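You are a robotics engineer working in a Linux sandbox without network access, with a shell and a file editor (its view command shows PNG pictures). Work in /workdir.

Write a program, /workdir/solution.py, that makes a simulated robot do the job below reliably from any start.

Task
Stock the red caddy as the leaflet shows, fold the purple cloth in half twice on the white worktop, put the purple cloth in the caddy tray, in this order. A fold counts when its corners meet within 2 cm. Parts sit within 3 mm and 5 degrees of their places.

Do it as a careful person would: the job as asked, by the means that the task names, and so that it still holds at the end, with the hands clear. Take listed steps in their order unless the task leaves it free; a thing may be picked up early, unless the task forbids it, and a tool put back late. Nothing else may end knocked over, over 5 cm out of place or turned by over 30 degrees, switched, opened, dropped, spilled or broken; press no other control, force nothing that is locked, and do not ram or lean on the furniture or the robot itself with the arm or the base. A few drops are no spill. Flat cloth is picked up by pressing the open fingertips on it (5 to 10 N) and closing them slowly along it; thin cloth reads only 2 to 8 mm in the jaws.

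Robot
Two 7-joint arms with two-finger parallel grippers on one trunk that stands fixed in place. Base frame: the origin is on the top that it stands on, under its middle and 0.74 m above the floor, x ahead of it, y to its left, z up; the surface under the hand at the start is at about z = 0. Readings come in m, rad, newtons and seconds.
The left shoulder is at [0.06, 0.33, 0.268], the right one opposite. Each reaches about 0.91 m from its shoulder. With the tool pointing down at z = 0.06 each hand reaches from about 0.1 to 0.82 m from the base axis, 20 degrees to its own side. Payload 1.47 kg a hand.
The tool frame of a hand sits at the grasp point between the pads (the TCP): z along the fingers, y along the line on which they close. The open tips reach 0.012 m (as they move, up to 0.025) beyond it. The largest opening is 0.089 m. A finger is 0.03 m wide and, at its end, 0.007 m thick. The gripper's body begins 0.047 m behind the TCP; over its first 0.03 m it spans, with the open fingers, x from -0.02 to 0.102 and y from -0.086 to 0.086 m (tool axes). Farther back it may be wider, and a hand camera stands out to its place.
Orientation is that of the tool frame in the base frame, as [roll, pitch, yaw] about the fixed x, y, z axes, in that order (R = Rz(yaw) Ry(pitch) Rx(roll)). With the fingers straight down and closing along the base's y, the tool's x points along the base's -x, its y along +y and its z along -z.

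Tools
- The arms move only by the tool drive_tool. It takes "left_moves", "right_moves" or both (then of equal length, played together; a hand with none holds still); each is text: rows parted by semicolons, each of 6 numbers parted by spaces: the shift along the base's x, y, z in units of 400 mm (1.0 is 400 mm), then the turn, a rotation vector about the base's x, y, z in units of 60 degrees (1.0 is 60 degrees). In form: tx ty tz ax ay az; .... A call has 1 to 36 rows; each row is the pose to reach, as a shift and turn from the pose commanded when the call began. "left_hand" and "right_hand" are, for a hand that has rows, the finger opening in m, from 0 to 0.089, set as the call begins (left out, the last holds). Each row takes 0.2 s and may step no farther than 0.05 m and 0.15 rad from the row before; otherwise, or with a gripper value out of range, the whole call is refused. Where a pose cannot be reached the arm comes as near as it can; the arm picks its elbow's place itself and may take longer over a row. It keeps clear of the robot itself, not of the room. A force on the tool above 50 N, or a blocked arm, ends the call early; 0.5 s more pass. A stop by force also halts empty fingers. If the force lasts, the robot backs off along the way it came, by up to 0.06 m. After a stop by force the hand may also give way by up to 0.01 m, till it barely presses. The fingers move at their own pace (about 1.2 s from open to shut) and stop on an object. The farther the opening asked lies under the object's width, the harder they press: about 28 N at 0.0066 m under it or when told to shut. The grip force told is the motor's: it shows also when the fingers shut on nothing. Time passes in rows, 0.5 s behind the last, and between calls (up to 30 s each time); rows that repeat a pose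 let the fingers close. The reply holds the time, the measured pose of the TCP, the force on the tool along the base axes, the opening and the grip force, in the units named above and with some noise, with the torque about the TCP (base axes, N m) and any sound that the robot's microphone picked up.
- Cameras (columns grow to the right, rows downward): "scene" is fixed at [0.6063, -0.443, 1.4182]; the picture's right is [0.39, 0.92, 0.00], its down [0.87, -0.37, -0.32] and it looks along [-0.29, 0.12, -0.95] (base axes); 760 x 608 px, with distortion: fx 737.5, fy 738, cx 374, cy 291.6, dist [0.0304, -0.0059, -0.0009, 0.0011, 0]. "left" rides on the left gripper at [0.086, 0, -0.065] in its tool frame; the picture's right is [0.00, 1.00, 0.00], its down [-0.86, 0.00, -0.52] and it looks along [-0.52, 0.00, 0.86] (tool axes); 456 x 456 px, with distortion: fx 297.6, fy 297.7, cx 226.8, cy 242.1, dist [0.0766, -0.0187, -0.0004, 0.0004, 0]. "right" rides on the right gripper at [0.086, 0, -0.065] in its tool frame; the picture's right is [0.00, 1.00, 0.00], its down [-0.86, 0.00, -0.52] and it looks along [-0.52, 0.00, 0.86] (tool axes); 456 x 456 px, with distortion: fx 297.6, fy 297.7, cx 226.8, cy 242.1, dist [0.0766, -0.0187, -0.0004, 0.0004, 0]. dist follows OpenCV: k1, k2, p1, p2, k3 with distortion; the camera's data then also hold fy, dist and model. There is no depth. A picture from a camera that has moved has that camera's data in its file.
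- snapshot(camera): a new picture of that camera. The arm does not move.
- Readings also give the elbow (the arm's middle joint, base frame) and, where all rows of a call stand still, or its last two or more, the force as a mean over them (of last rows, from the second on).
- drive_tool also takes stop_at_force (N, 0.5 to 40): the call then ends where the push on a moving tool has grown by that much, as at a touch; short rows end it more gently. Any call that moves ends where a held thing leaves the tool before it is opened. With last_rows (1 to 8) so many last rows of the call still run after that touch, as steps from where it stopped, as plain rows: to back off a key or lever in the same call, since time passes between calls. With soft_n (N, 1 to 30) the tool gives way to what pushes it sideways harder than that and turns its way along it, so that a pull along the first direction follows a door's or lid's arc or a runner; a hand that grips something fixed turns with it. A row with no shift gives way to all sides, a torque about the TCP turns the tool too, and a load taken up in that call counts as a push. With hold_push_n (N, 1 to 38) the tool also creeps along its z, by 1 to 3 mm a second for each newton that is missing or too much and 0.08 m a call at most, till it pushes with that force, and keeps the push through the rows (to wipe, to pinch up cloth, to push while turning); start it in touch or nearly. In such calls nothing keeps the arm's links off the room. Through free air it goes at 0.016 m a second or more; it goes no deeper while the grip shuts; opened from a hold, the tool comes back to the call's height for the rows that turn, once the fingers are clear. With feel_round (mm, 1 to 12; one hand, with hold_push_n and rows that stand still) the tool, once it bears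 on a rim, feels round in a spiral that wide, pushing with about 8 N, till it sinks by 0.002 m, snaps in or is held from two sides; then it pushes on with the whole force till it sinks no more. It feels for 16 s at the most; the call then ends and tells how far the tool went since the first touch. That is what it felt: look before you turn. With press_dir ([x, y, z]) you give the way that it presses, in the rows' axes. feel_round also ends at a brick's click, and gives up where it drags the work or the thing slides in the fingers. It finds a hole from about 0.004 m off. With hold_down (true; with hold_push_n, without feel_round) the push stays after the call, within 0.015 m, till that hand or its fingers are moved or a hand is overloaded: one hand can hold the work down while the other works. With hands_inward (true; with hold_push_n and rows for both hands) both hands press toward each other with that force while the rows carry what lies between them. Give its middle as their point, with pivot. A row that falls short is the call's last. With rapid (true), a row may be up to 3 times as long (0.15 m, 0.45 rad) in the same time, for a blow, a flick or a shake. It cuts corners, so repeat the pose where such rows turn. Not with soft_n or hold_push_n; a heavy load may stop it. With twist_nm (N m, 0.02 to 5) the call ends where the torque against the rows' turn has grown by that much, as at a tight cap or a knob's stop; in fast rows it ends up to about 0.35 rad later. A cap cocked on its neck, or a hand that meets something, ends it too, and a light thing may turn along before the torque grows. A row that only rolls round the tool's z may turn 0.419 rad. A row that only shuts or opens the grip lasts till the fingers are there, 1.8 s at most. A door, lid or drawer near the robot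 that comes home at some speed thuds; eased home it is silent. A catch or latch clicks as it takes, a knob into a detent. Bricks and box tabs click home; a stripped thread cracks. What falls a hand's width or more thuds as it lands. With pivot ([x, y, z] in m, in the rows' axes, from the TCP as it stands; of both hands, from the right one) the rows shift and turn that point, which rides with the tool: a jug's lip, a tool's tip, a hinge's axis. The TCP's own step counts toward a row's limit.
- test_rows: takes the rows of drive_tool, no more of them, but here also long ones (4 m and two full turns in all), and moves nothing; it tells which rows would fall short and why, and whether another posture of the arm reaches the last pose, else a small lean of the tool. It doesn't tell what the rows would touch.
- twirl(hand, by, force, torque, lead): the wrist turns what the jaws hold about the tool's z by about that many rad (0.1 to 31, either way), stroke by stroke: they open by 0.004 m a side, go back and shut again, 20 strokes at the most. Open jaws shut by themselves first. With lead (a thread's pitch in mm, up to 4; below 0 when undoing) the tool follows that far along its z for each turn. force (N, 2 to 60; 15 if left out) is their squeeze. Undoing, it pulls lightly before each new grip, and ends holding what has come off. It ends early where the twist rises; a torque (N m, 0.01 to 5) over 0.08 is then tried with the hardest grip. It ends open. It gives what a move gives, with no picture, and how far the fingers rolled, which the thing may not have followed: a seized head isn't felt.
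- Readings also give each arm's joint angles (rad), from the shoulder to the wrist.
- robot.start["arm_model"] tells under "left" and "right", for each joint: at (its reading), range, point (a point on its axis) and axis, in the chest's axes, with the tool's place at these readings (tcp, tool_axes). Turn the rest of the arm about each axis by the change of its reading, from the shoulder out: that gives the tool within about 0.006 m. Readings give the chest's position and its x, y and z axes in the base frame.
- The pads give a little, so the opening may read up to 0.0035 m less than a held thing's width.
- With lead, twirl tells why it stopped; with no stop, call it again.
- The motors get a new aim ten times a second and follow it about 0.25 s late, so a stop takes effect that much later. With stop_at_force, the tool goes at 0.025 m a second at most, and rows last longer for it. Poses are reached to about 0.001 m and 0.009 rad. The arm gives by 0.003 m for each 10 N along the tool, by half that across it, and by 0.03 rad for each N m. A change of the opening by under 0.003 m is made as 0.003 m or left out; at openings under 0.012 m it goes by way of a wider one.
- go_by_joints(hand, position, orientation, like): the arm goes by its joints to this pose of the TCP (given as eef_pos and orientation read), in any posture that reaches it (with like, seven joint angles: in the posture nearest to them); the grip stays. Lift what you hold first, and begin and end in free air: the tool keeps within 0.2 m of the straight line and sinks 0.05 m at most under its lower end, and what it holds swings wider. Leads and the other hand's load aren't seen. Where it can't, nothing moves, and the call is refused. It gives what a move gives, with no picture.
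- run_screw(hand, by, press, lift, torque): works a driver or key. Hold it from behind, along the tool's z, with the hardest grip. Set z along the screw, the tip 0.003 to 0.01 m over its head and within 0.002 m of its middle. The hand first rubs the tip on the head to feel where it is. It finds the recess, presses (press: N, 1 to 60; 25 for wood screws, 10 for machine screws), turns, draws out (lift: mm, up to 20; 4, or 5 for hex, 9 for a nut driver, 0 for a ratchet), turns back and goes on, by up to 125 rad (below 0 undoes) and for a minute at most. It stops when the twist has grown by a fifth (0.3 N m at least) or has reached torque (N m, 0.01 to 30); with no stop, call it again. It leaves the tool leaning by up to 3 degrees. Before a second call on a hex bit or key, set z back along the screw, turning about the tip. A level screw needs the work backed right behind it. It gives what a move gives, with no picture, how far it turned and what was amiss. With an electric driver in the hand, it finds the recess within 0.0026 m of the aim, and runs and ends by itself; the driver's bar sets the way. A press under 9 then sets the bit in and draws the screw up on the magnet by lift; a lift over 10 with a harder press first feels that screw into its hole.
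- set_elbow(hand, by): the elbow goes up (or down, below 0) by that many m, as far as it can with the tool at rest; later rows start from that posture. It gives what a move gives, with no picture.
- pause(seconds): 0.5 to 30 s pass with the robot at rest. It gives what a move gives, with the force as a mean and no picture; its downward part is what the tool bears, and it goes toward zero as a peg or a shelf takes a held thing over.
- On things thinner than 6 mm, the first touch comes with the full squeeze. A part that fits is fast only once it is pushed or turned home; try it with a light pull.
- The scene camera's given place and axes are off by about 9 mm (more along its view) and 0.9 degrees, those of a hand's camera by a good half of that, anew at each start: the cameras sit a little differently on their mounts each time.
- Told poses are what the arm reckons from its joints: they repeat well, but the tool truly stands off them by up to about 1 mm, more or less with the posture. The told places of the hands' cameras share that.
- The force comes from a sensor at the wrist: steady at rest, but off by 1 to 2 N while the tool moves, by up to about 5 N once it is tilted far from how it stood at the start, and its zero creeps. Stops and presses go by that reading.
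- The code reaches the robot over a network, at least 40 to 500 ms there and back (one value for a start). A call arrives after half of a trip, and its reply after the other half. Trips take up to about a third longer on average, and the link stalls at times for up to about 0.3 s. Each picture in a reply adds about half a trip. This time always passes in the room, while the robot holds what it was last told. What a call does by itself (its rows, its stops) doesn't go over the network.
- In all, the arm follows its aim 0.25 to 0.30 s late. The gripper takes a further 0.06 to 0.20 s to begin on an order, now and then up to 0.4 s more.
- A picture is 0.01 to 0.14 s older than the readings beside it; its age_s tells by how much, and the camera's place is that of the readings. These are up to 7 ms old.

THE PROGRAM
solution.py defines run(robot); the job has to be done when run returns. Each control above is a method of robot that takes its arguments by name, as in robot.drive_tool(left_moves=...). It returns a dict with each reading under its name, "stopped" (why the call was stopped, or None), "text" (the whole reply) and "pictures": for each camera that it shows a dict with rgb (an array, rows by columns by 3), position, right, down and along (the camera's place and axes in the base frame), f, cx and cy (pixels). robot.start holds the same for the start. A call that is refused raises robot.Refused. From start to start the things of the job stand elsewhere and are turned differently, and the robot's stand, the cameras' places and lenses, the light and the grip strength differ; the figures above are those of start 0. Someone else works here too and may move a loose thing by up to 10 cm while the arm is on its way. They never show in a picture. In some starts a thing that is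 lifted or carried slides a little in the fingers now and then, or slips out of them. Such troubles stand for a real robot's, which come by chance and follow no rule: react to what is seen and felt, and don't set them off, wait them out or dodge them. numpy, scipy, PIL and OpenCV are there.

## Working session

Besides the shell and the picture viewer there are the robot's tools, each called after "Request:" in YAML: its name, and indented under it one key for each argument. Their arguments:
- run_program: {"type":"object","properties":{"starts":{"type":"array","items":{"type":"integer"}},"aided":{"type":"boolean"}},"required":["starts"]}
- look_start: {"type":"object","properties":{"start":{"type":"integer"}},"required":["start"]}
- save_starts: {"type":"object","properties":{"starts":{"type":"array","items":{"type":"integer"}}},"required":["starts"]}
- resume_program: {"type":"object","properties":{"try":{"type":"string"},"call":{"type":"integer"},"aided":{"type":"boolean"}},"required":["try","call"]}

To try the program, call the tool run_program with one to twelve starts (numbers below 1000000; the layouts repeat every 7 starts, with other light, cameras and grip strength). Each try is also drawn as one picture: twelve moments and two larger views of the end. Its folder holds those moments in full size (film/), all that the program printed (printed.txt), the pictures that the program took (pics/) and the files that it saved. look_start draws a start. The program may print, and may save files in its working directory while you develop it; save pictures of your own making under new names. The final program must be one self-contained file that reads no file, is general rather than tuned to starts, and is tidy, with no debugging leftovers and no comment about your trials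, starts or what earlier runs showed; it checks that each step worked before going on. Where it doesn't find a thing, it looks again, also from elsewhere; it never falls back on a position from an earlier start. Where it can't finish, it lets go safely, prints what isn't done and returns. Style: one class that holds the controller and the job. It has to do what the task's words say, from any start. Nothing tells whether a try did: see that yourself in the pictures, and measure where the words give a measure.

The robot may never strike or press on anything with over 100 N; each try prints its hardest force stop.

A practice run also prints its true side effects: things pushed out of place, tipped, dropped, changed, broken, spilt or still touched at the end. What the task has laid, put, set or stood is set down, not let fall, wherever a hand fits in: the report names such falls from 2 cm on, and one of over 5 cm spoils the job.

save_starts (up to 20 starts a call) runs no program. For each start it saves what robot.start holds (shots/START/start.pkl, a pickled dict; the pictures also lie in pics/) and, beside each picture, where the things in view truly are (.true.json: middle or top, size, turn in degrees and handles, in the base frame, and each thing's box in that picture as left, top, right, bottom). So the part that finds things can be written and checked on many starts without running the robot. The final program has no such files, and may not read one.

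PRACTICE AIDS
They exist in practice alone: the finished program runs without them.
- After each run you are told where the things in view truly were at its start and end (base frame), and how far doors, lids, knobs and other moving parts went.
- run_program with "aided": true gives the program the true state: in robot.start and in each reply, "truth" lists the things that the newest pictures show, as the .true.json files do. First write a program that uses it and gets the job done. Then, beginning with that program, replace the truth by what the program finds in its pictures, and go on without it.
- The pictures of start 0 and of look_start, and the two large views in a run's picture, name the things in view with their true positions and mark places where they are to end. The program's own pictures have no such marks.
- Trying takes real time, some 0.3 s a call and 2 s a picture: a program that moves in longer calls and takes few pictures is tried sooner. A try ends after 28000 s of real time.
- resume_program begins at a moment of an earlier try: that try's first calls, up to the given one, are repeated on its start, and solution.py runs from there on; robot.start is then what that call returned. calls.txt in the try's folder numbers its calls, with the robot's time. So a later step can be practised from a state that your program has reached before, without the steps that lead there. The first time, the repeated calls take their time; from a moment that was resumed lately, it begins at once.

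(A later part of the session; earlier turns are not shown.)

```bash
cd /workdir; wc -l src/*.py; cat src/00_head.py src/90_run.py; nproc
```

```text
  213 src/00_head.py
  375 src/10_vision.py
  105 src/15_cloth_vision.py
  158 src/20_motion.py
  495 src/30_stock.py
  389 src/40_cloth.py
   22 src/90_run.py
 1757 total
"""Stocks the caddy, folds the cloth in half twice and lays it in the caddy's tray."""
from types import SimpleNamespace

import cv2
import numpy as np
from scipy import ndimage
from scipy.optimize import least_squares
from scipy.sparse import coo_matrix, csgraph
from scipy.spatial.distance import cdist
from scipy.spatial.transform import Rotation

HANDS = ("left", "right")
OTHER = {"left": "right", "right": "left"}
UP = np.array([0.0, 0.0, 1.0])

# The kit in the leaflet's order. `profile` is a part's outline as (radius, height) from foot to top, `lines`
# the circles that show on it, `paint` its colours as (colour, from, to), `grip` its width in the jaws, `depth`
# how far under its top it is taken, `seat` its socket's place along the caddy's row, `ring` that socket's rim.
CAN = dict(profile=[(0.024, 0.0), (0.026, 0.0018), (0.026, 0.098), (0.025, 0.102), (0.025, 0.130), (0.021, 0.134)],
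           lines=[(0.026, 0.0958), (0.026, 0.0995), (0.025, 0.102)], grip=0.052, depth=0.024, ring=0.029)
PARTS = [
    SimpleNamespace(name="cleaner can", paint=[("blue", 0.0, 0.094), ("blue", 0.1, 0.13)], seat=-0.0985, **CAN),
    SimpleNamespace(name="dye can", paint=[("red", 0.0, 0.094), ("red", 0.1, 0.13)], seat=-0.0375, **CAN),
    SimpleNamespace(name="developer can", paint=[("white", 0.0, 0.094), ("white", 0.1, 0.13)], seat=0.0615, **CAN),
    SimpleNamespace(name="lamp", paint=[("yellow", 0.0, 0.068), ("black", 0.076, 0.104)], seat=0.012,
                    profile=[(0.0138, 0.0), (0.0138, 0.077), (0.017, 0.077), (0.017, 0.101), (0.014, 0.104)],
                    lines=[(0.017, 0.077)], grip=0.034, depth=0.009, ring=0.017),
    SimpleNamespace(name="crayon", paint=[("green", 0.0, 0.068), ("white", 0.072, 0.086)], seat=0.1095,
                    profile=[(0.012, 0.0), (0.012, 0.0675), (0.009, 0.071), (0.008, 0.071), (0.008, 0.082), (0.004, 0.086)],
                    lines=[(0.008, 0.071)], grip=0.024, depth=0.005, ring=0.015),
]
HUES = {"red": (-22, 16, 0.35), "yellow": (28, 64, 0.45), "green": (85, 170, 0.25),
        "blue": (190, 236, 0.3), "purple": (243, 305, 0.16)}    # from hue, to hue, least saturation
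RIM_Z = 0.0415          # the sockets' rims, above the worktop
FLOOR_Z = 0.004         # the floor of the sockets and of the tray
CLOTH = 0.31            # the cloth's side
CORNER = 0.345          # no more than this share of a small disc round a corner is cloth
HEAP_Z = 0.062          # the crumpled cloth is no higher than this
TRAY = (0.039, 0.257, -0.130, 0.130)    # the tray in the caddy's own axes, from the middle of the row
# Upright posts (x, y, radius, top) that the hand keeps off: the mast's bracket, and what stands taller.
BRACKET = (0.045, 0.0, 0.03, 0.104)
TALL = [(-0.005, 0.0, 0.03, 1.0), (0.06, 0.33, 0.055, 1.0), (0.06, -0.33, 0.055, 1.0)] + [
    (-0.14, y, 0.06, 0.3) for y in np.arange(-0.45, 0.0, 0.05)]
WORKTOP = ((-0.15, -0.885), (0.407, 0.405))     # the part of the robot's worktop that the hands get at
JAWS_OPEN = 0.089
PUSH = 6.5              # how hard the fingertips press on cloth
LAY = ((0.18, 0.33), (0.185, 0.28), (0.25, 0.21), (0.33, 0.12), (0.41, 0.045), (0.475, 0.008))
DRAW_ON = ((0.22, 0.025), (0.17, 0.095), (0.17, 0.02))
TRAIL = {"left": ((-0.11, 0.44), (-0.2, 0.3), (-0.3, 0.012)), "right": ((-0.1, 0.45), (-0.25, 0.32), (-0.58, 0.012))}
LANDING = ((0.382, -0.36, 0.16, 30, 0), (0.382, -0.33, 0.12, 32, 0), (0.38, -0.28, 0.075, 35, 0),
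           (0.375, -0.24, 0.042, 35, 1), (0.371, -0.21, 0.024, 35, 2.3), (0.366, -0.175, 0.012, 35, 4))
SLOWLY = (0.0415, 0.038, 0.033, 0.027, 0.02, 0.012)
GIVE = 0.0003           # how far the arm gives along the tool, for each newton
CAMERA_AT = np.array([0.086, 0.0, -0.065])                                       # in the tool frame
CAMERA_AXES = np.array([[0, 1, 0], [-0.8556, 0, -0.5177], [-0.5177, 0, 0.8556]])  # right, down, along


class Trouble(Exception):
    """A step did not work out."""


# ---------------------------------------------------------------- geometry

def unit(v):
    v = np.asarray(v, float)
    return v / np.maximum(np.linalg.norm(v, axis=-1, keepdims=True), 1e-12)


def heading(degrees):
    return np.array([np.cos(np.radians(degrees)), np.sin(np.radians(degrees)), 0.0])


def bearing(v):
    return float(np.degrees(np.arctan2(v[1], v[0])))


def wrap(degrees):
    return (degrees + 180.0) % 360.0 - 180.0


def yaw_of(axes):
    """The way that the tool's camera side faces, whatever its lean."""
    return bearing(np.cross(axes[:, 1], -UP))


def at_height(p, z):
    return np.array([p[0], p[1], z], float)


def turn(vector):
    return Rotation.from_rotvec(vector).as_matrix()


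def turn_between(axes, target):
    return Rotation.from_matrix(target @ axes.T).as_rotvec()


def tool(yaw, lean=0.0, toward=None):
    """Fingers down with the camera's side toward `yaw`, the wrist leaning toward `toward` (degrees)."""
    upright = np.column_stack([heading(yaw), heading(yaw - 90.0), -UP])
    return turn(np.radians(lean) * heading((yaw if toward is None else toward) + 90.0)) @ upright


def aimed(eye, target, side):
    """The tool pose that has its camera at `eye`, looking at `target`, the picture's top toward `side`."""
    along = unit(np.asarray(target, float) - eye)
    right = unit(np.cross(along, heading(side)))
    axes = Rotation.from_matrix(np.column_stack([right, np.cross(along, right), along]) @ CAMERA_AXES).as_matrix()
    return eye - axes @ CAMERA_AT, axes


def tip_reach(opening):
    """How far the fingertips stand beyond the grasp point."""
    return 0.025 - 0.013 * (opening / JAWS_OPEN) ** 2.3


def tipped(point, axes, opening=0.0):
    """The tool pose that has the fingertips' lowest edge at a point."""
    return point - axes @ (0.015 * np.clip(-axes[2, 0] / 0.1, -1, 1), 0.0, tip_reach(opening)), axes


def hand_boxes(opening):
    """The hand as boxes (low corner, high corner) in the tool frame; the first six are the fingers."""
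    half, tip = opening / 2, tip_reach(opening)
    finger = [((-0.016, half, tip - 0.02), (0.016, half + 0.009, tip)),
              ((-0.016, half, tip - 0.044), (0.016, half + 0.014, tip - 0.02)),
              ((-0.018, half, -0.06), (0.018, half + 0.04, tip - 0.044))]
    other = [((a[0], -b[1], a[2]), (b[0], -a[1], b[2])) for a, b in finger]
    body = [((-0.025, -0.052, -0.17), (0.036, 0.052, -0.047)),
            ((-0.06, -0.03, -0.12), (-0.025, 0.03, -0.085)),
            ((0.036, -0.02, -0.12), (0.112, 0.02, -0.062))]
    return np.array(finger + other + body)


def hand_points(opening):
    """Points spread through the hand, in the tool frame."""
    points = []
    for low, high in hand_boxes(opening):
        ticks = [np.linspace(a, b, int((b - a) / step) + 2) for a, b, step in zip(low, high, (0.006, 0.006, 0.015))]
        points.append(np.stack(np.meshgrid(*ticks), -1).reshape(-1, 3))
    return np.vstack(points)


def clearance(points, posts):
    """The least distance, up to 2 cm, from the points to upright posts (x, y, radius, top)."""
    posts = np.reshape(posts, (-1, 4))
    gaps = [0.02]
    for top in np.unique(posts[:, 3]):
        low, some = points[points[:, 2] < top + 0.02], posts[posts[:, 3] == top]
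        gaps.append(np.maximum(cdist(low[:, :2], some[:, :2]) - some[:, 2], low[:, 2:] - top).min(initial=0.02))
    return min(gaps)


def nearness(distance, within):
    """1 at no distance, falling smoothly to 0 at `within`."""
    return np.clip(1 - distance / within, 0.0, None) ** 2


def cheapest_way(grid, cost, start, goal):
    """A smooth line over a grid of places, from start to goal, along which the cost sums up least."""
    places, index = grid.reshape(-1, 3), np.arange(cost.size).reshape(cost.shape)
    pairs = [(index[1:], index[:-1]), (index[:, 1:], index[:, :-1]),
             (index[1:, 1:], index[:-1, :-1]), (index[1:, :-1], index[:-1, 1:])]
    one, other = (np.concatenate([pair[k].ravel() for pair in pairs]) for k in (0, 1))
    weights = np.linalg.norm(places[one] - places[other], axis=1) * (cost.flat[one] + cost.flat[other])
    first, last = (np.linalg.norm((places - end)[:, :2], axis=1).argmin() for end in (start, goal))
    toward = csgraph.dijkstra(coo_matrix((weights, (one, other)), (cost.size, cost.size)), False, last, True)[1]
    cells = [first]
    while cells[-1] != last:
        cells.append(toward[cells[-1]])
    return np.vstack([start, ndimage.gaussian_filter1d(places[cells], 2, axis=0, mode="nearest")[2:-2], goal])


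def height_of(part):
    return part.profile[-1][1]


def radius_at(part, height):
    radii, heights = np.transpose(part.profile)
    return np.interp(height, heights, radii, left=0.0, right=0.0)


def above_rim(part):
    """What shows of a seated part, as a part of its own that stands on the rim."""
    cut = RIM_Z - FLOOR_Z
    return SimpleNamespace(
        profile=[(radius_at(part, cut), 0.0)] + [(radius, z - cut) for radius, z in part.profile if z > cut],
        lines=[(radius, z - cut) for radius, z in part.lines],
        paint=[(colour, max(low - cut, 0.0), high - cut) for colour, low, high in part.paint])


def posts_of(part, foot, axis=UP):
    """Upright posts that together cover a part."""
    if axis[2] > 0.98:
        return [(foot[0], foot[1], radius, foot[2] + top) for radius, top in part.profile[1:]]
    middles = foot + np.outer(np.linspace(0.1, 0.9, 6) * height_of(part), axis)
    return [(x, y, part.grip * 0.6, z + part.grip / 2) for x, y, z in middles]


def part_points(part, foot, axis):
    """Points round a part's foot and top."""
    first = unit(np.cross(axis, UP if abs(axis[2]) < 0.7 else heading(0)))
    angles = np.radians(np.arange(0, 360, 30))[:, None]
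    circle = part.grip / 2 * (np.cos(angles) * first + np.sin(angles) * np.cross(axis, first))
    return np.vstack([foot + share * height_of(part) * axis + circle for share in (0.0, 0.5, 1.0)])


def on_caddy(caddy, across, along, z):
    """A point given in the caddy's own axes; `caddy` is (x, y, yaw) of the middle of its row."""
    return at_height(caddy, z) + np.multiply.outer(across, heading(caddy[2])) \
        + np.multiply.outer(along, heading(caddy[2] + 90.0))



    # ------------------------------------------------------------ the job

    def prepare(self):
        for hand, other in zip(HANDS, HANDS[::-1]):
            self.park(other)
            self.calibrate(hand)

    def run(self):
        steps = [(self.prepare, "find the caddy"), (self.stock, "stock the caddy"),
                 (self.fold_and_stow, "fold the cloth twice and put it in the tray")]
        for done, (step, _) in enumerate(steps):
            try:
                step()
            except (Trouble, self.robot.Refused) as trouble:
                print(f"Giving up: {trouble}. Not done: {'; '.join(words for _, words in steps[done:])}.")
                return
        print("Done: the caddy is stocked, and the folded cloth lies in its tray.")


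def run(robot):
    Job(robot).run()
2
```

```bash
cd /workdir; cat src/40_cloth.py
```

```text
    # ------------------------------------------------------------ holding the cloth

    def fingers_at(self, hand, point, yaw, opening=0.0):
        """The pose with the fingertips at a point: upright, but leaning out where the arm's own column is near."""
        out = at_height(point, 0.0) - self.base(hand)
        lean = np.interp(np.linalg.norm(out) + 0.2 * point[2], (0.12, 0.2, 0.204), (23, 7, 0))
        return tipped(np.array(point, float), tool(yaw, lean, bearing(out)), opening)

    def fingertips(self, hand):
        position, axes = self.pose(hand)
        return position + axes[:, 2] * tip_reach(self.opening(hand))

    def raised(self, hand, by):
        return self.fingertips(hand) + UP * by, yaw_of(self.aim[hand][1])

    def span(self):
        return np.linalg.norm(self.fingertips("left") - self.fingertips("right"))

    def holds(self, hand):
        return 0.0007 < self.opening(hand) < 0.02

    def wait_aside(self, hand):
        """Takes an empty hand up and out of the other's way."""
        way = 10.0 if hand == "left" else -55.0
        position = self.around(hand, way, 0.42, 0.3)
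        if not self.arrived(hand, position):
            self.shift(hand, UP * max(0.16 - self.aim[hand][0][2], 0.0))
            self.swing(hand, position, tool(way))

    def fits(self, hand, position, axes):
        """Whether the arm reaches a pose, with room for the hand and with the wrist free to turn outward."""
        roll = wrap(yaw_of(axes) - bearing(position - self.base(hand))) * (1 if hand == "left" else -1)
        posts = self.obstacles() + TALL
        if hand == "left" and np.linalg.norm((position - self.base("right"))[:2]) < 0.19:
            return False
        if hand == "right" and self.holds("left"):
            other, other_axes = self.pose("left")
            posts += [(*(other + ahead * other_axes[:, 0])[:2], radius, 1.0) for ahead, radius in ((0, 0.075), (0.09, 0.04))]
        return (-85 < roll < 165 and self.posture(hand, position, axes)[1] < 0.004
                and clearance(hand_points(0.04) @ axes.T + position, posts) > 0.003)

    def hover(self, hand, position, axes, jaws):
        """Brings an empty hand to a pose, from above."""
        start, start_axes = self.aim[hand]
        if np.linalg.norm(position - start) > 0.12 or np.linalg.norm(turn_between(start_axes, axes)) > 0.8:
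            self.shift(hand, UP * max(0.13 - start[2], 0.0))
            high = at_height(position, max(position[2], 0.13))
            away = unit(at_height(high - self.pose(OTHER[hand])[0], 0.0))
            asides = (0.0 * UP, 0.05 * away, 0.05 * UP + 0.09 * unit(away + unit(at_height(start - high, 0.0))))
            if not any(self.swing(hand, high + aside, axes) for aside in asides):
                raise Trouble(f"the {hand} hand can't get over the cloth")
        above = at_height(position, max(position[2], self.aim[hand][0][2])), axes
        if self.move(hand, above, above, (position, axes), jaws=jaws, step=0.035, rest=1) \
                or not self.arrived(hand, position, 0.006):
            raise Trouble(f"the {hand} hand can't get down to the cloth")

    def press(self, hand, point, yaw, opening, push, rows):
        """Presses the fingertips on the cloth."""
        self.hover(hand, *self.fingers_at(hand, at_height(point, 0.014), yaw, opening), opening)
        self.shift(hand, -UP * 0.026, step=0.005, stop_at_force=4)
        self.shift(hand, np.zeros(3), rest=rows, hold_push_n=push)

    def pinch(self, grips, openings=(0.04,)):
        """Presses the open fingertips on the cloth at (point, yaw) and closes them along it, through these openings.

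        Returns whether every hand caught it.
        """
        for hand, (point, yaw) in grips.items():
            self.press(hand, point, yaw, openings[0], PUSH, 3)
        for width in (*openings[1:], 0.0):
            self.drive({hand: [self.aim[hand]] for hand in grips}, jaws=dict.fromkeys(grips, width),
                       rest=0 if width else 5, hold_push_n=PUSH)
        return all(self.holds(hand) for hand in grips)

    def through(self, hand, places):
        """Tool poses through places (fingertips, yaw), with others between them so that the wrist doesn't wind up."""
        poses = []
        for (start, start_yaw), (end, yaw) in zip([self.raised(hand, 0.0)] + places, places):
            before, after = (bearing(np.subtract(point, self.base(hand))) for point in (start, end))
            turned = wrap(yaw - after) - wrap(start_yaw - before) + wrap(after - before)
            poses += [self.fingers_at(hand, np.add(start, end) / 2, start_yaw + turned / 2),
                      self.fingers_at(hand, end, yaw)]
        return poses

    def tow(self, poses, step, rest):
        """Takes the hands that hold the cloth through poses, together."""
        if self.drive(poses, step=step, rest=rest) or not all(self.holds(hand) for hand in poses):
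            raise Trouble("the cloth slipped out of a hand")
        if not all(self.arrived(hand, way[-1][0], 0.01) for hand, way in poses.items()):
            raise Trouble("the hands could not carry the cloth all the way")

    def carry(self, ways, step=0.02, rest=1):
        """Takes the fingertips that hold the cloth through places (point, yaw)."""
        self.tow({hand: self.through(hand, places) for hand, places in ways.items()}, step, rest)

    def carry_between(self, middles, span, **options):
        """Carries the cloth between both hands, which face outward and keep `span` apart along y."""
        half = heading(90) * span / 2
        self.carry({"left": [(middle + half, 90) for middle in middles],
                    "right": [(middle - half, -90) for middle in middles]}, **options)

    def release(self, hands, opening=0.04):
        """Opens the fingers and draws them back."""
        self.drive({hand: [self.aim[hand]] for hand in hands}, jaws=dict.fromkeys(hands, opening))
        self.drive({hand: [(self.aim[hand][0] - 0.08 * self.aim[hand][1][:, 2], self.aim[hand][1])] for hand in hands},
                   step=0.02)

    # ------------------------------------------------------------ spreading the cloth

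    def view_cloth(self, expected=-0.24):
        """The cloth from above, through the right hand's camera, from as many places along y as it takes."""
        views = []
        others = (-0.44, -0.65) if self.holds("left") else (-0.44, -0.24, -0.05, 0.1, -0.65)
        for y in (expected, *(y for y in others if y != expected)):
            self.shift("right", UP * max(0.13 - self.aim["right"][0][2], 0.0), jaws=JAWS_OPEN)
            if self.swing("right", np.array([0.3, y, 0.27]), tool(0, -8)):
                views.append(self.look("right"))
                plan = cloth_plan(views)
                if plan is not None and np.mean(plan.hidden) < 0.03:
                    return plan
        return cloth_plan(views) if views else None

    def way_in(self, hand, point, yaw):
        """A yaw near this one, or else its opposite, that lets the hand pinch upright at a point; or None."""
        ways = yaw + np.array([0, -10, 10, -20, 20, 180]) if point[0] < WORKTOP[1][0] - 0.02 else ()
        return next((way for way in ways if self.fits(hand, *tipped(point, tool(way)))), None)

    def best_tip(self, plan, hand, toward, weight=2.0):
        """Of the tips that a hand gets at, one that is like a corner and far toward a bearing; or None."""
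        def cost(tip):
            return (np.interp(tip.shares[1], (0.1, 0.21, 0.29, 0.5), (0.2, 0, 0, 0.8)) - weight * tip.at @ heading(toward)
                    + sum(0.3 * nearness(np.linalg.norm(tip.at - at), 0.03) for at in self.tried))

        for tip in sorted(tips_of(plan) if plan else [], key=cost):
            if (hand == "right" or tip.at[1] < -0.075) \
                    and self.way_in(hand, tip.at - 0.03 * tip.out, bearing(tip.out)) is not None:
                return tip
        return None

    def take_tip(self, hand, seen):
        """Looks at a tip from straight above and pinches it."""
        if seen is None:
            raise Trouble(f"the {hand} hand gets at no tip of the cloth")
        self.tried.append(seen.at)
        for side in bearing(seen.out) + np.array([0, 45, -45, 90, -90, 135, -135, 180]):
            over = at_height(seen.at + 0.015 * heading(side), 0.16) - tool(side) @ CAMERA_AT, tool(side)
            if self.fits(hand, *over):
                self.hover(hand, *over, 0.06)
                break
        plan = cloth_plan([self.look(hand)])
        tips = [tip for tip in (tips_of(plan) if plan else []) if np.linalg.norm(tip.at - seen.at) < 0.035]
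        if not tips:
            raise Trouble("the cloth is not where it was")
        tip = min(tips, key=lambda tip: tip.shares.sum() + 3 * np.linalg.norm(tip.at - seen.at))
        for depth in (0.009, 0.014, 0.02):
            point, yaw, opening = bite_of(plan, tip, depth)
            way = self.way_in(hand, point, yaw)
            if way is not None:
                if self.pinch({hand: (point, way)}, [opening]):
                    return
                self.release([hand], opening)
        raise Trouble("the cloth could not be pinched")

    def take_flank(self, plan):
        """Pinches the cloth with the right hand a little short of the end opposite the left hand, and to one side."""
        held = at_height(self.fingertips("left"), 0.0)
        end = plan.outline[np.linalg.norm(plan.outline - held, axis=1).argmax()]
        flanks = plan.outline[np.abs(np.linalg.norm(plan.outline - end, axis=1) - 0.075) < 0.001]
        for at in sorted(flanks, key=lambda at: -abs(np.cross(at - held, unit(end - held))[2])):
            out = outward(plan, at)
            way = self.way_in("right", at - 0.012 * out, bearing(out))
            if way is not None and self.pinch({"right": (at - 0.012 * out, way)}):
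                return
        raise Trouble("the cloth's side could not be pinched")

    def lay_alone(self, hand):
        """Lets the cloth hang from one hand and lays it along the worktop, so that its lowest corner trails."""
        point, yaw = self.raised(hand, max(0.2 - self.fingertips(hand)[2], 0.0))
        middle = np.array([0.3, -0.2, max(point[2], 0.25)])
        self.tow({hand: [tipped(point, self.aim[hand][1]), self.fingers_at(hand, middle, yaw)]}, 0.03, 0)
        roll = np.clip(wrap(yaw - bearing(middle - self.base(hand))), -60, 60)
        way = [(np.array([0.325, y, z]), bearing((0.325, y, 0.0) - self.base(hand)) + roll) for y, z in TRAIL[hand]]
        self.carry({hand: way[:1]}, 0.03, rest=6)
        self.carry({hand: way[1:]}, 0.02)
        self.release([hand])

    def stretch(self):
        """Lifts the cloth in both hands and draws them apart till it is taut; returns their distance."""
        def tension():
            return (self.state["right_ft_force"][1] - self.state["left_ft_force"][1]) / 2

        span = np.clip(0.255, self.span() - 0.05, self.span() - 0.005)
        self.carry({hand: [self.raised(hand, 0.05)] for hand in HANDS}, rest=0)
        self.carry_between([(0.3, -0.1 - span / 2, 0.34)], span, step=0.025, rest=5)
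        slack = tension()
        while span < 0.425 and tension() < slack + 0.7:
            span += 0.006
            self.carry_between([(0.3, -0.1 - span / 2, 0.34)], span, rest=2)
        return span - 0.008

    def lay_out(self, span):
        """Lays the cloth down toward the worktop's edge and a little over it, if it proves to hang by a whole side."""
        y = -0.083 - span / 2
        way = [(x, y, z) for x, z in LAY]
        self.carry_between([(0.3, y, 0.33), way[0]], span, step=0.03, rest=6)
        self.carry_between(way[1:4], span, step=0.018)
        laid = plan_grid((LAY[2][0] - 0.055, y - 0.13), (LAY[2][0] - 0.01, y + 0.12), 0.005, 0.002)
        if purple_share([self.look(hand) for hand in HANDS], laid) < 0.95:
            return False
        self.carry_between(way[4:], span, rest=2)
        self.release(HANDS)
        return True

    def draw_over_edge(self, span, y, *ends):
        """Lowers the hanging cloth before the worktop and draws it back over the edge, which smooths it."""
        high = (0.435, max(y, -0.135 - span / 2), self.fingertips("left")[2])
        self.carry_between([high, (0.435, y, 0.097)], span, rest=2)
        self.carry_between([(x, y, z) for x, z in ((0.39, 0.057), (0.33, 0.022), *ends)], span, step=0.012, rest=2)

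    def take_second(self):
        """Pinches the cloth beside the left hand with the right one; returns whether it got a corner within a side."""
        plan = self.view_cloth()
        if plan is None:
            raise Trouble("the cloth was not found")
        tip = self.best_tip(plan, "right", -20)
        if tip is not None and tip.shares[1] < CORNER and np.linalg.norm((tip.at - self.fingertips("left"))[:2]) < 0.33:
            self.take_tip("right", tip)
            return True
        self.take_flank(plan)
        return False

    def spread(self, plan, stage):
        """Takes the cloth a step nearer to lying flat; returns the stage that it should have reached by that.

        A heap that shows no corner is trailed out long. Held at one end and off its diagonal, the cloth lies down
        with a neighbouring corner standing out alone. Held by neighbouring corners, it lies down flat.
        """
        tip = self.best_tip(plan, "left", 60)
        corner = tip is not None and tip.shares[1] < CORNER and stage in ("found", "laid", "rough", "drawn")
        if not corner and (tip is None or tip.at[1] - plan.outline[:, 1].min() < 0.27 or stage == "strip"):
            self.take_tip("right", self.best_tip(plan, "right", 90, 8.0))
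            self.lay_alone("right")
            return "heap"
        self.wait_aside("right")
        self.take_tip("left", tip)
        self.carry({"left": [self.raised("left", 0.03), ((0.35, -0.12, 0.05), 10)]}, 0.015)
        pair, span = self.take_second(), self.stretch()
        if stage == "found" and pair and 0.25 < span < 0.305 and self.lay_out(span):
            return "laid"
        if not pair or span > 0.305:
            self.draw_over_edge(span, -0.135 - span / 2, (0.17, 0.005))
            self.release(["right"])
            self.take_tip("right", self.best_tip(self.view_cloth(), "right", 20, 6.0))
            span = self.stretch()
        self.draw_over_edge(span, -0.15 - max(span, 0.28) / 2, *DRAW_ON)
        self.release(HANDS)
        return "drawn" if 0.255 < span < 0.305 else "rough"

    # ------------------------------------------------------------ folding the cloth

    def flatten(self, corners):
        """Presses the curl out of the spread cloth's two near corners."""
        for hand, corner, inward in (("right", corners[0], 45), ("left", corners[1], -45)):
            self.press(hand, corner + 0.016 * heading(inward), 0 if hand == "right" else 45, 0.0, 8, 10)
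            self.release([hand], 0.0)
            self.wait_aside(hand)

    def lift_by_midline(self, left, right, turns, openings):
        """Pinches the cloth at both ends of a line, the hands in these turns, and lifts it till its halves hang together."""
        way = unit(left - right)
        grips = {"left": (left - 0.013 * way, bearing(way)), "right": (right + 0.013 * way, bearing(-way))}
        for hands in turns:
            if not self.pinch({hand: grips[hand] for hand in hands}, openings):
                self.release(HANDS)
                raise Trouble("the cloth's edge could not be pinched")
        self.carry({hand: [self.raised(hand, 0.166)] for hand in HANDS}, 0.018, rest=2)
        return self.span()

    def fold_first(self, hem, beyond, extra):
        """Lifts the spread cloth by its middle and draws it back onto the worktop over the edge.

        The middle is measured from a hem's left and right corner toward places beyond them on the cloth's sides.
        """
        half = np.linalg.norm(hem[0] - hem[1]) / 2 + extra
        span = self.lift_by_midline(*(hem + half * unit(beyond - hem)), [["right"], ["left"]], [0.04])
        self.draw_over_edge(span, -0.235, (0.25, 0.005))
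        self.release(HANDS)

    def fold_second(self, corners):
        """Lifts the strip by its middle and lays it down toward the caddy.

        Both hands close at once and slowly, so that both layers rise into one ridge. The left hand, which has the
        open edges, leans and runs ahead, so that it draws their corners even.
        """
        self.wait_aside("right")
        span = self.lift_by_midline(corners[2:].mean(0), corners[:2].mean(0), [HANDS], SLOWLY)
        poses = {hand: [] for hand in HANDS}
        for x, y, z, lean, ahead in LANDING:
            point = np.array([x, y, z])
            poses["left"].append(tipped(point, tool(0, lean, 90)))
            poses["right"].append(self.fingers_at("right", point - span * heading(ahead), 180))
        self.tow({hand: way[:1] for hand, way in poses.items()}, 0.02, 4)
        self.tow({hand: way[1:] for hand, way in poses.items()}, 0.012, 2)
        self.release(HANDS, 0.022)

    def stow(self, corners):
        """Draws the folded cloth by its crease over the caddy's wall into the tray."""
        way = unit(corners[1] + corners[2] - corners[0] - corners[3])
        point = corners[1:3].mean(0) - 0.005 * way
        if not self.pinch({"right": (point, bearing(way) - 90)}):
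            raise Trouble("the folded cloth could not be pinched")
        self.carry({"right": [(on_caddy(self.caddy, *place), self.caddy[2] + yaw) for place, yaw in (
            ((0.165, -0.17, 0.087), 10), ((0.145, -0.11, 0.092), 10), ((0.145, -0.04, 0.057), 0),
            ((0.148, 0.03, 0.027), 0), ((0.148, 0.085, 0.011), 0))]}, step=0.012, rest=2)
        self.release(["right"], 0.035)

    def in_tray(self, corners):
        across_row, along_row, _ = np.transpose((corners - at_height(self.caddy, 0.0)) @ tool(self.caddy[2]))
        return np.all((across_row > TRAY[0]) & (across_row < TRAY[1]) & (np.abs(along_row) < TRAY[3]))

    def put_down(self):
        """After a mishap: lays what the hands still hold of the cloth on the worktop."""
        for _ in range(3):
            self.drive({hand: [self.aim[hand]] for hand in HANDS}, rest=3)
            holding = [hand for hand in HANDS if self.holds(hand)]
            try:
                if len(holding) == 2:
                    span = self.span()
                    self.carry({hand: [self.raised(hand, max(0.15 - self.fingertips(hand)[2], 0.0))] for hand in HANDS})
                    self.carry_between([(0.3, -0.14 - span / 2, 0.2), (0.21, -0.14 - span / 2, 0.02)], span)
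                    return self.release(HANDS)
                for hand in HANDS:
                    if hand not in holding:
                        self.release([hand], JAWS_OPEN)
                        self.wait_aside(hand)
                return self.lay_alone(*holding) if holding else None
            except Trouble as trouble:
                print(f"Trying again: {trouble}")
        self.drive({hand: [(at_height(self.aim[hand][0], 0.1), self.aim[hand][1])] for hand in holding}, step=0.02)
        self.release(holding)

    def next_step(self, plan, stage):
        """Takes the step that the cloth's shape calls for; returns the stage that it should have reached by that."""
        if stage in ("square", "stowed"):
            corners = oblong(plan, (0.151, 0.168), (0.151, 0.168), 0.0075 if stage == "square" else 0.012)
            if corners is not None and self.in_tray(corners):
                return "done"
            if corners is not None:
                self.stow(corners)
                return "stowed"
        elif stage == "strip":
            corners = oblong(plan, (0.145, 0.168), (0.3, 0.325))
            if corners is not None:
                self.fold_second(corners)
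                return "square"
        elif stage == "drawn":
            corners = oblong(far_part(plan), (0.165, 0.2), (0.288, 0.325), 0.012)
            if corners is not None and plan.outline[:, 0].max() < WORKTOP[1][0] - 0.003:
                corners = at_outline(far_part(plan), corners)
                self.fold_first(corners[[2, 3]], corners[[1, 0]], 0.0)
                return "strip"
        elif stage in ("found", "laid"):
            corners = oblong(plan, (0.19, 0.25), (0.3, 0.325))
            if corners is not None:
                self.flatten(corners)
                self.fold_first(corners[[1, 0]], corners[[2, 3]], 0.002)
                return "strip"
        return self.spread(plan, stage)

    def fold_and_stow(self, stage="found"):
        """Looks at the cloth before every step, till it lies folded in the tray."""
        failed, self.tried = False, []
        for _ in range(60):
            self.wait_aside("left")
            plan = self.view_cloth({"stowed": 0.1, "drawn": -0.3, "rough": -0.3}.get(stage, -0.24))
            if plan is None:
                raise Trouble("the cloth was not found")
            try:
                stage, failed, self.tried = self.next_step(plan, stage), False, []
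            except Trouble as trouble:
                print(f"Trying again: {trouble}")
                if failed or any(self.holds(hand) for hand in HANDS):
                    stage = "heap"
                failed = True
                self.put_down()
            if stage == "done":
                return
        raise Trouble("the cloth could not be folded and laid in the tray")
```

```bash
cd /workdir; cat src/20_motion.py src/15_cloth_vision.py; cat mkf.sh mk.sh; ls dev
```

```text
class Job:
    """Drives the two arms through the whole job."""

    def __init__(self, robot):
        self.robot = robot
        self.state = robot.start
        self.arms = robot.start["arm_model"]
        self.chest = np.array(robot.start["chest position"], float)
        self.aim = {hand: self.pose(hand) for hand in HANDS}
        self.mount = {hand: np.zeros(6) for hand in HANDS}
        self.caddy = None
        self.white = {hand: np.full(3, 200.0) for hand in HANDS}
        self.loose = {}
        self.held = None
        self.tried = []
        self.heap = []
        self.stocked = []

    # ------------------------------------------------------------ the arms

    def pose(self, hand):
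        return (np.array(self.state[hand + "_eef_pos"], float),
                Rotation.from_euler("xyz", self.state[hand + "_orientation"]).as_matrix())

    def opening(self, hand):
        return self.state[hand + "_width"]

    def base(self, hand):
        return at_height(self.chest + self.arms[hand]["point"][0], 0.0)

    def around(self, hand, degrees, radius, z):
        return at_height(self.base(hand) + radius * heading(degrees), z)

    def chain(self, hand, angles):
        """The tool's pose and every joint's point and axis at these joint angles."""
        arm = self.arms[hand]
        axes, shift, points, lines = np.eye(3), np.zeros(3), [], []
        for point, axis, change in zip(arm["point"], unit(arm["axis"]), np.subtract(angles, arm["at"])):
            points.append(axes @ (self.chest + point) + shift)
            lines.append(axes @ axis)
            step = turn(lines[-1] * change)
            axes, shift = step @ axes, step @ (shift - points[-1]) + points[-1]
        return (axes @ (self.chest + arm["tcp"]) + shift, axes @ np.transpose(arm["tool_axes"]),
                np.array(points), np.array(lines))

    def posture(self, hand, position, axes):
        """Joint angles with the elbow up for a tool pose, and how far they miss it."""
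        limits = np.array(self.arms[hand]["range"])
        sign = np.sign(self.arms[hand]["axis"][0][2])
        way = bearing(position - 0.247 * axes[:, 2] - self.base(hand))
        roll = wrap(way - yaw_of(axes))
        angles = np.array([np.radians(way) * sign, -0.3, 0.0, 2.0, 0.0, 1.4, np.radians(roll) * sign])
        for _ in range(60):
            now, now_axes, points, lines = self.chain(hand, angles)
            miss = np.r_[position - now, 0.3 * turn_between(now_axes, axes), -0.3 * angles[2]]
            if np.linalg.norm(miss) < 3e-4:
                break
            slope = np.vstack([np.cross(lines, now - points).T, 0.3 * lines.T, 0.3 * np.eye(7)[2]])
            step = np.linalg.solve(slope.T @ slope + 1e-4 * np.eye(7), slope.T @ miss)
            angles = np.clip(angles + step * min(1.0, 0.5 / np.abs(step).max()), limits[:, 0], limits[:, 1])
        return angles, float(np.linalg.norm(miss))

    def rows_text(self, hand, poses):
        start, start_axes = self.aim[hand]
        rows, before = [], np.zeros(3)
        for position, axes in poses:
            vector = turn_between(start_axes, axes)
            before = min(vector, vector - 2 * np.pi * unit(vector), key=lambda v: np.linalg.norm(v - before))
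            rows.append(" ".join(f"{v:.5f}" for v in np.r_[(position - start) / 0.4, before / np.radians(60)]))
        return "; ".join(rows)

    def reaches(self, hand, *poses):
        reply = self.robot.test_rows(**{hand + "_moves": self.rows_text(hand, poses)})
        return "short" not in reply["text"]

    def drive(self, ways, step=0.045, jaws=None, rest=0, **options):
        """Takes each hand through its poses, together; returns why the motion was stopped, if it was."""
        rows = {hand: [self.aim[hand]] for hand in ways}
        for goals in zip(*ways.values()):
            legs = {}
            for hand, (position, axes) in zip(ways, goals):
                start, start_axes = rows[hand][-1]
                legs[hand] = (start, position - start, start_axes, turn_between(start_axes, axes))
            count = max(1, *(int(np.ceil(max(np.linalg.norm(shift) / step, np.linalg.norm(vector) / 0.14)))
                             for _, shift, _, vector in legs.values()))
            for hand, (start, shift, start_axes, vector) in legs.items():
                rows[hand] += [(start + shift * s, turn(vector * s) @ start_axes)
                               for s in np.arange(1, count + 1) / count]
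        rows = {hand: poses[1:] + poses[-1:] * rest for hand, poses in rows.items()}
        for first in range(0, len(next(iter(rows.values()))), 36):
            call = {hand + "_moves": self.rows_text(hand, poses[first:first + 36]) for hand, poses in rows.items()}
            call.update({hand + "_hand": float(width) for hand, width in (jaws or {}).items()})
            self.state = self.robot.drive_tool(**call, **options)
            astray = "out of reach" in self.state["text"] or self.state["stopped"]
            for hand, poses in rows.items():
                self.aim[hand] = poses[first:first + 36][-1]
                if astray or "hold_push_n" in options or not self.arrived(hand, self.aim[hand][0], 0.008):
                    position, axes = self.pose(hand)
                    give = 0.0 if astray else GIVE * self.state[hand + "_ft_force"][2]
                    self.aim[hand] = position - UP * give, axes
            if astray:
                break
        return self.state["stopped"]

    def move(self, hand, *poses, jaws=None, **options):
        return self.drive({hand: poses}, jaws=None if jaws is None else {hand: jaws}, **options)

    def shift(self, hand, by, **options):
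        return self.move(hand, (self.aim[hand][0] + by, self.aim[hand][1]), **options)

    def set_jaws(self, hand, width):
        return self.move(hand, self.aim[hand], jaws=width)

    def arrived(self, hand, position, within=0.004):
        return np.linalg.norm(self.pose(hand)[0] - position) < within

    def swing(self, hand, position, axes):
        """Goes by the joints, through free air, into the elbow-up posture for this pose."""
        like = self.posture(hand, position, axes)[0]
        try:
            self.state = self.robot.go_by_joints(
                hand=hand, position=position.tolist(), like=like.tolist(),
                orientation=Rotation.from_matrix(axes).as_euler("xyz").tolist())
        except self.robot.Refused:
            return False
        there = not self.state["stopped"] and self.arrived(hand, position)
        self.aim[hand] = (position, axes) if there else self.pose(hand)
        return there

    def along(self, hand, line, axes, step):
        """Even poses along a line, seen from above, that come to `axes` without winding up the wrist."""
        start, start_axes = self.aim[hand]
        rolls = [wrap(yaw_of(a) - bearing(p - self.base(hand))) for p, a in ((start, start_axes), (line[-1], axes))]
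        leans = [turn_between(tool(0), turn(-np.radians(yaw_of(a)) * UP) @ a) for a in (start_axes, axes)]
        covered = np.r_[0.0, np.cumsum(np.linalg.norm(np.diff(line[:, :2], axis=0), axis=1) + 1e-6)]
        count = int(max(covered[-1] / step, abs(rolls[1] - rolls[0]) / 7, np.linalg.norm(leans[1] - leans[0]) / 0.12))
        poses = []
        for s in np.arange(1, count + 1) / (count + 1):
            position = np.array([np.interp(s * covered[-1], covered, line[:, 0]),
                                 np.interp(s * covered[-1], covered, line[:, 1]), np.interp(s, (0, 1), line[[0, -1], 2])])
            yaw = bearing(position - self.base(hand)) + np.interp(s, (0, 1), rolls)
            poses.append((position, turn(np.radians(yaw) * UP) @ turn(leans[0] + s * (leans[1] - leans[0])) @ tool(0)))
        return poses + [(line[-1], axes)]

    def park(self, hand):
        """Turns an arm straight out to its own side, where it is least in the other's way."""
        way = 90.0 if hand == "left" else -90.0
        return self.swing(hand, self.around(hand, way, 0.52, 0.32), tool(way))

    def look(self, hand):
        """A new picture from a hand's camera, with the camera's corrected place."""
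        picture = self.robot.snapshot(camera=hand)["pictures"][hand]
        return view_of(picture, self.mount[hand], self.opening(hand), self.white[hand])

    def look_from(self, hand, eye, target, side):
        """A view from this place, or None if the arm can't get its camera there."""
        return self.look(hand) if self.swing(hand, *aimed(np.array(eye, float), target, side)) else None

# ---------------------------------------------------------------- the cloth

def cloth_plan(views, z=0.002):
    """The cloth from above, a millimetre to the cell: the places that are purple in every view that shows them."""
    def judged(grid):
        pixels = [project(view, grid) for view in views]
        shown = [pick(view.free, at) for view, at in zip(views, pixels)]
        bare = [seen & (sample(view.masks["purple"], at) < 0.5) for view, at, seen in zip(views, pixels, shown)]
        return np.any(shown, axis=0) & ~np.any(bare, axis=0), np.any(shown, axis=0)

    coarse = plan_grid(WORKTOP[0], np.add(WORKTOP[1], 0.06), 0.006, z)
    labels, count = ndimage.label(ndimage.binary_opening(judged(coarse)[0]))
    if not count:
        return None
    spots = coarse[labels == np.bincount(labels[labels > 0]).argmax()]
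    grid = plan_grid(spots.min(0) - 0.07, spots.max(0) + 0.07, 0.001, z)
    cloth, shown = judged(grid)
    labels = ndimage.label(ndimage.binary_closing(cloth, iterations=1))[0]
    cloth = ndimage.binary_fill_holes(labels == np.bincount(labels[labels > 0]).argmax())
    outline = max(cv2.findContours(np.uint8(cloth), cv2.RETR_EXTERNAL, cv2.CHAIN_APPROX_NONE)[0], key=len)[:, 0]
    cells = outline[:, 1], outline[:, 0]
    return SimpleNamespace(grid=grid, cloth=cloth, outline=grid[cells], hidden=disc_mean(~shown, 10)[cells] > 0.01)


def on_plan(plan, layer, points):
    return pick(layer, (points - plan.grid[0, 0])[..., 1::-1] / 0.001)


def disc_mean(layer, radius):
    disc = np.float32(np.hypot(*np.ogrid[-radius:radius + 1, -radius:radius + 1]) <= radius)
    return cv2.filter2D(np.float32(layer), -1, disc / disc.sum(), borderType=cv2.BORDER_CONSTANT)


def outward(plan, at):
    """The way out of the cloth at a place of its outline."""
    return unit(at - plan.grid[plan.cloth & (np.linalg.norm(plan.grid - at, axis=2) < 0.02)].mean(0))


def tips_of(plan):
    """The outline's pointed places, each with the way that it points and the cloth's share of discs round it."""
    shares = np.column_stack([on_plan(plan, disc_mean(plan.cloth, radius), plan.outline) for radius in (7, 16)])
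    blunt = shares.mean(1)
    tips = []
    for k in np.flatnonzero((blunt == ndimage.minimum_filter1d(blunt, 41, mode="wrap")) & ~plan.hidden):
        at = plan.outline[k]
        if all(np.linalg.norm(at - tip.at) > 0.01 for tip in tips):
            tips.append(SimpleNamespace(at=at, out=outward(plan, at), shares=shares[k]))
    return tips


def quadrangle(plan):
    """The corners of the four straight sides that fit the cloth's outline, and how far the outline strays from them."""
    outline = plan.outline[:, :2]
    corners = cv2.boxPoints(cv2.minAreaRect(np.float32(outline * 1000))) / 1000.0
    for _ in range(3):
        ways = unit(np.roll(corners, -1, 0) - corners)
        normals = ways[:, ::-1] * (1, -1)
        off = np.abs(outline @ normals.T - (corners * normals).sum(1))
        lines = [cv2.fitLine(np.float32(outline[off.argmin(1) == k] * 1000), cv2.DIST_L1, 0, 0.01, 0.01).ravel()
                 for k in range(4)]
        rows = np.array([(way_y, -way_x, (way_y * x - way_x * y) / 1000) for way_x, way_y, x, y in lines])
        corners = np.array([np.linalg.lstsq(rows[[k - 1, k], :2], rows[[k - 1, k], 2], rcond=None)[0] for k in range(4)])
    return np.column_stack([corners, np.zeros(4)]), float(off.min(1).max())


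def oblong(plan, across_x, along_y, rough=0.009):
    """The corners (near right, near left, far left, far right) if the cloth lies as a neat oblong of this size."""
    corners, stray = quadrangle(plan)
    corners = corners[np.argsort([(-90.0 - bearing(corner - corners.mean(0))) % 360 for corner in corners])]
    sides = np.linalg.norm(corners - np.roll(corners, -1, 0), axis=1)
    fits = all(low < side < high for side, (low, high) in zip(sides, (along_y, across_x) * 2))
    return corners if fits and stray < rough else None


def far_part(plan):
    """The outline of the cloth's farthest 19 cm."""
    return SimpleNamespace(outline=np.maximum(plan.outline, (plan.outline[:, 0].max() - 0.19, -np.inf, -np.inf)))


def at_outline(plan, points):
    return plan.outline[cdist(points, plan.outline).argmin(1)]


def bite_of(plan, tip, depth):
    """Where, which way and how wide the open fingers go down to take in a tip: a narrow one by its last `depth`."""
    if tip.shares[1] > 0.24:
        return tip.at - (depth + 0.011) * tip.out, bearing(tip.out), 0.04
    near = plan.grid[plan.cloth & (np.linalg.norm(plan.grid - tip.at, axis=2) < 0.06)]
    off = np.linalg.norm(near - tip.at, axis=1)
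    end, rest = near[off < 0.012], near[off > 0.018]
    options = []
    for yaw in bearing(tip.out) + np.arange(-90, 91, 5):
        out, side = heading(yaw), heading(yaw + 90)
        middle = out * ((end @ out).max() - depth + 0.015) + side * (end @ side).mean()
        beyond = np.maximum(np.abs((rest - middle) @ np.column_stack([out, side])) - (0.015, 0.022), 0.0)
        options.append((nearness(np.linalg.norm(beyond, axis=1), 0.016).sum() + abs(yaw - bearing(tip.out)) / 5, yaw, middle))
    _, yaw, middle = min(options, key=lambda option: option[0])
    return middle, yaw, 0.03


def purple_share(views, points):
    """How many of the points that the views show are cloth in them."""
    pixels = [project(view, points) for view in views]
    shown = sum(pick(view.free, at).sum() for view, at in zip(views, pixels))
    return sum(pick(view.free & view.masks["purple"], at).sum() for view, at in zip(views, pixels)) / max(shown, 1)
#!/bin/bash
cd /workdir; ./mk.sh src/*.py dev/model.py dev/cals.py dev/dbg.py dev/cl.py "$@"; python3 -c "import solution"
#!/bin/bash
cat "$@" > /workdir/solution.py
40_cloth_old.py
40_cloth_onehand.py
addcals.sh
base0.py
c1.py
c10.py
c11.py
c12.py
c13.py
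c14.py
c15.py
c16.py
c17.py
c18.py
c19.py
c2.py
c20.py
c21.py
c22.py
c23.py
c24.py
c25.py
c26.py
c3.py
c4.py
c5.py
c6.py
c7.py
c8.py
c9.py
cals.py
cam.py
cg.sh
cl.py
colstat.py
crop.py
cv.py
dbg.py
e1.py
e10.py
e2.py
e3.py
e4.py
e5.py
e6.py
e7.py
e8.py
e9.py
f1.py
f2.py
f2s.sh
f3.py
f4.py
f5.py
f6.py
f6s.sh
f7.py
f8.py
held.py
kin.py
last.sh
lg.sh
model.py
mont.py
off.py
p17.py
p19.py
p20.py
p21.py
p22.py
p26.py
p4.py
p5.py
p6.py
p8.py
pics.py
q1.py
q2.py
rs.sh
sum.py
t1.py
t17.sh
t18.sh
t2.py
t3.py
t4.py
t5.py
t6.py
t7.py
tips.py
tops.py
x.py
zoom.py
```

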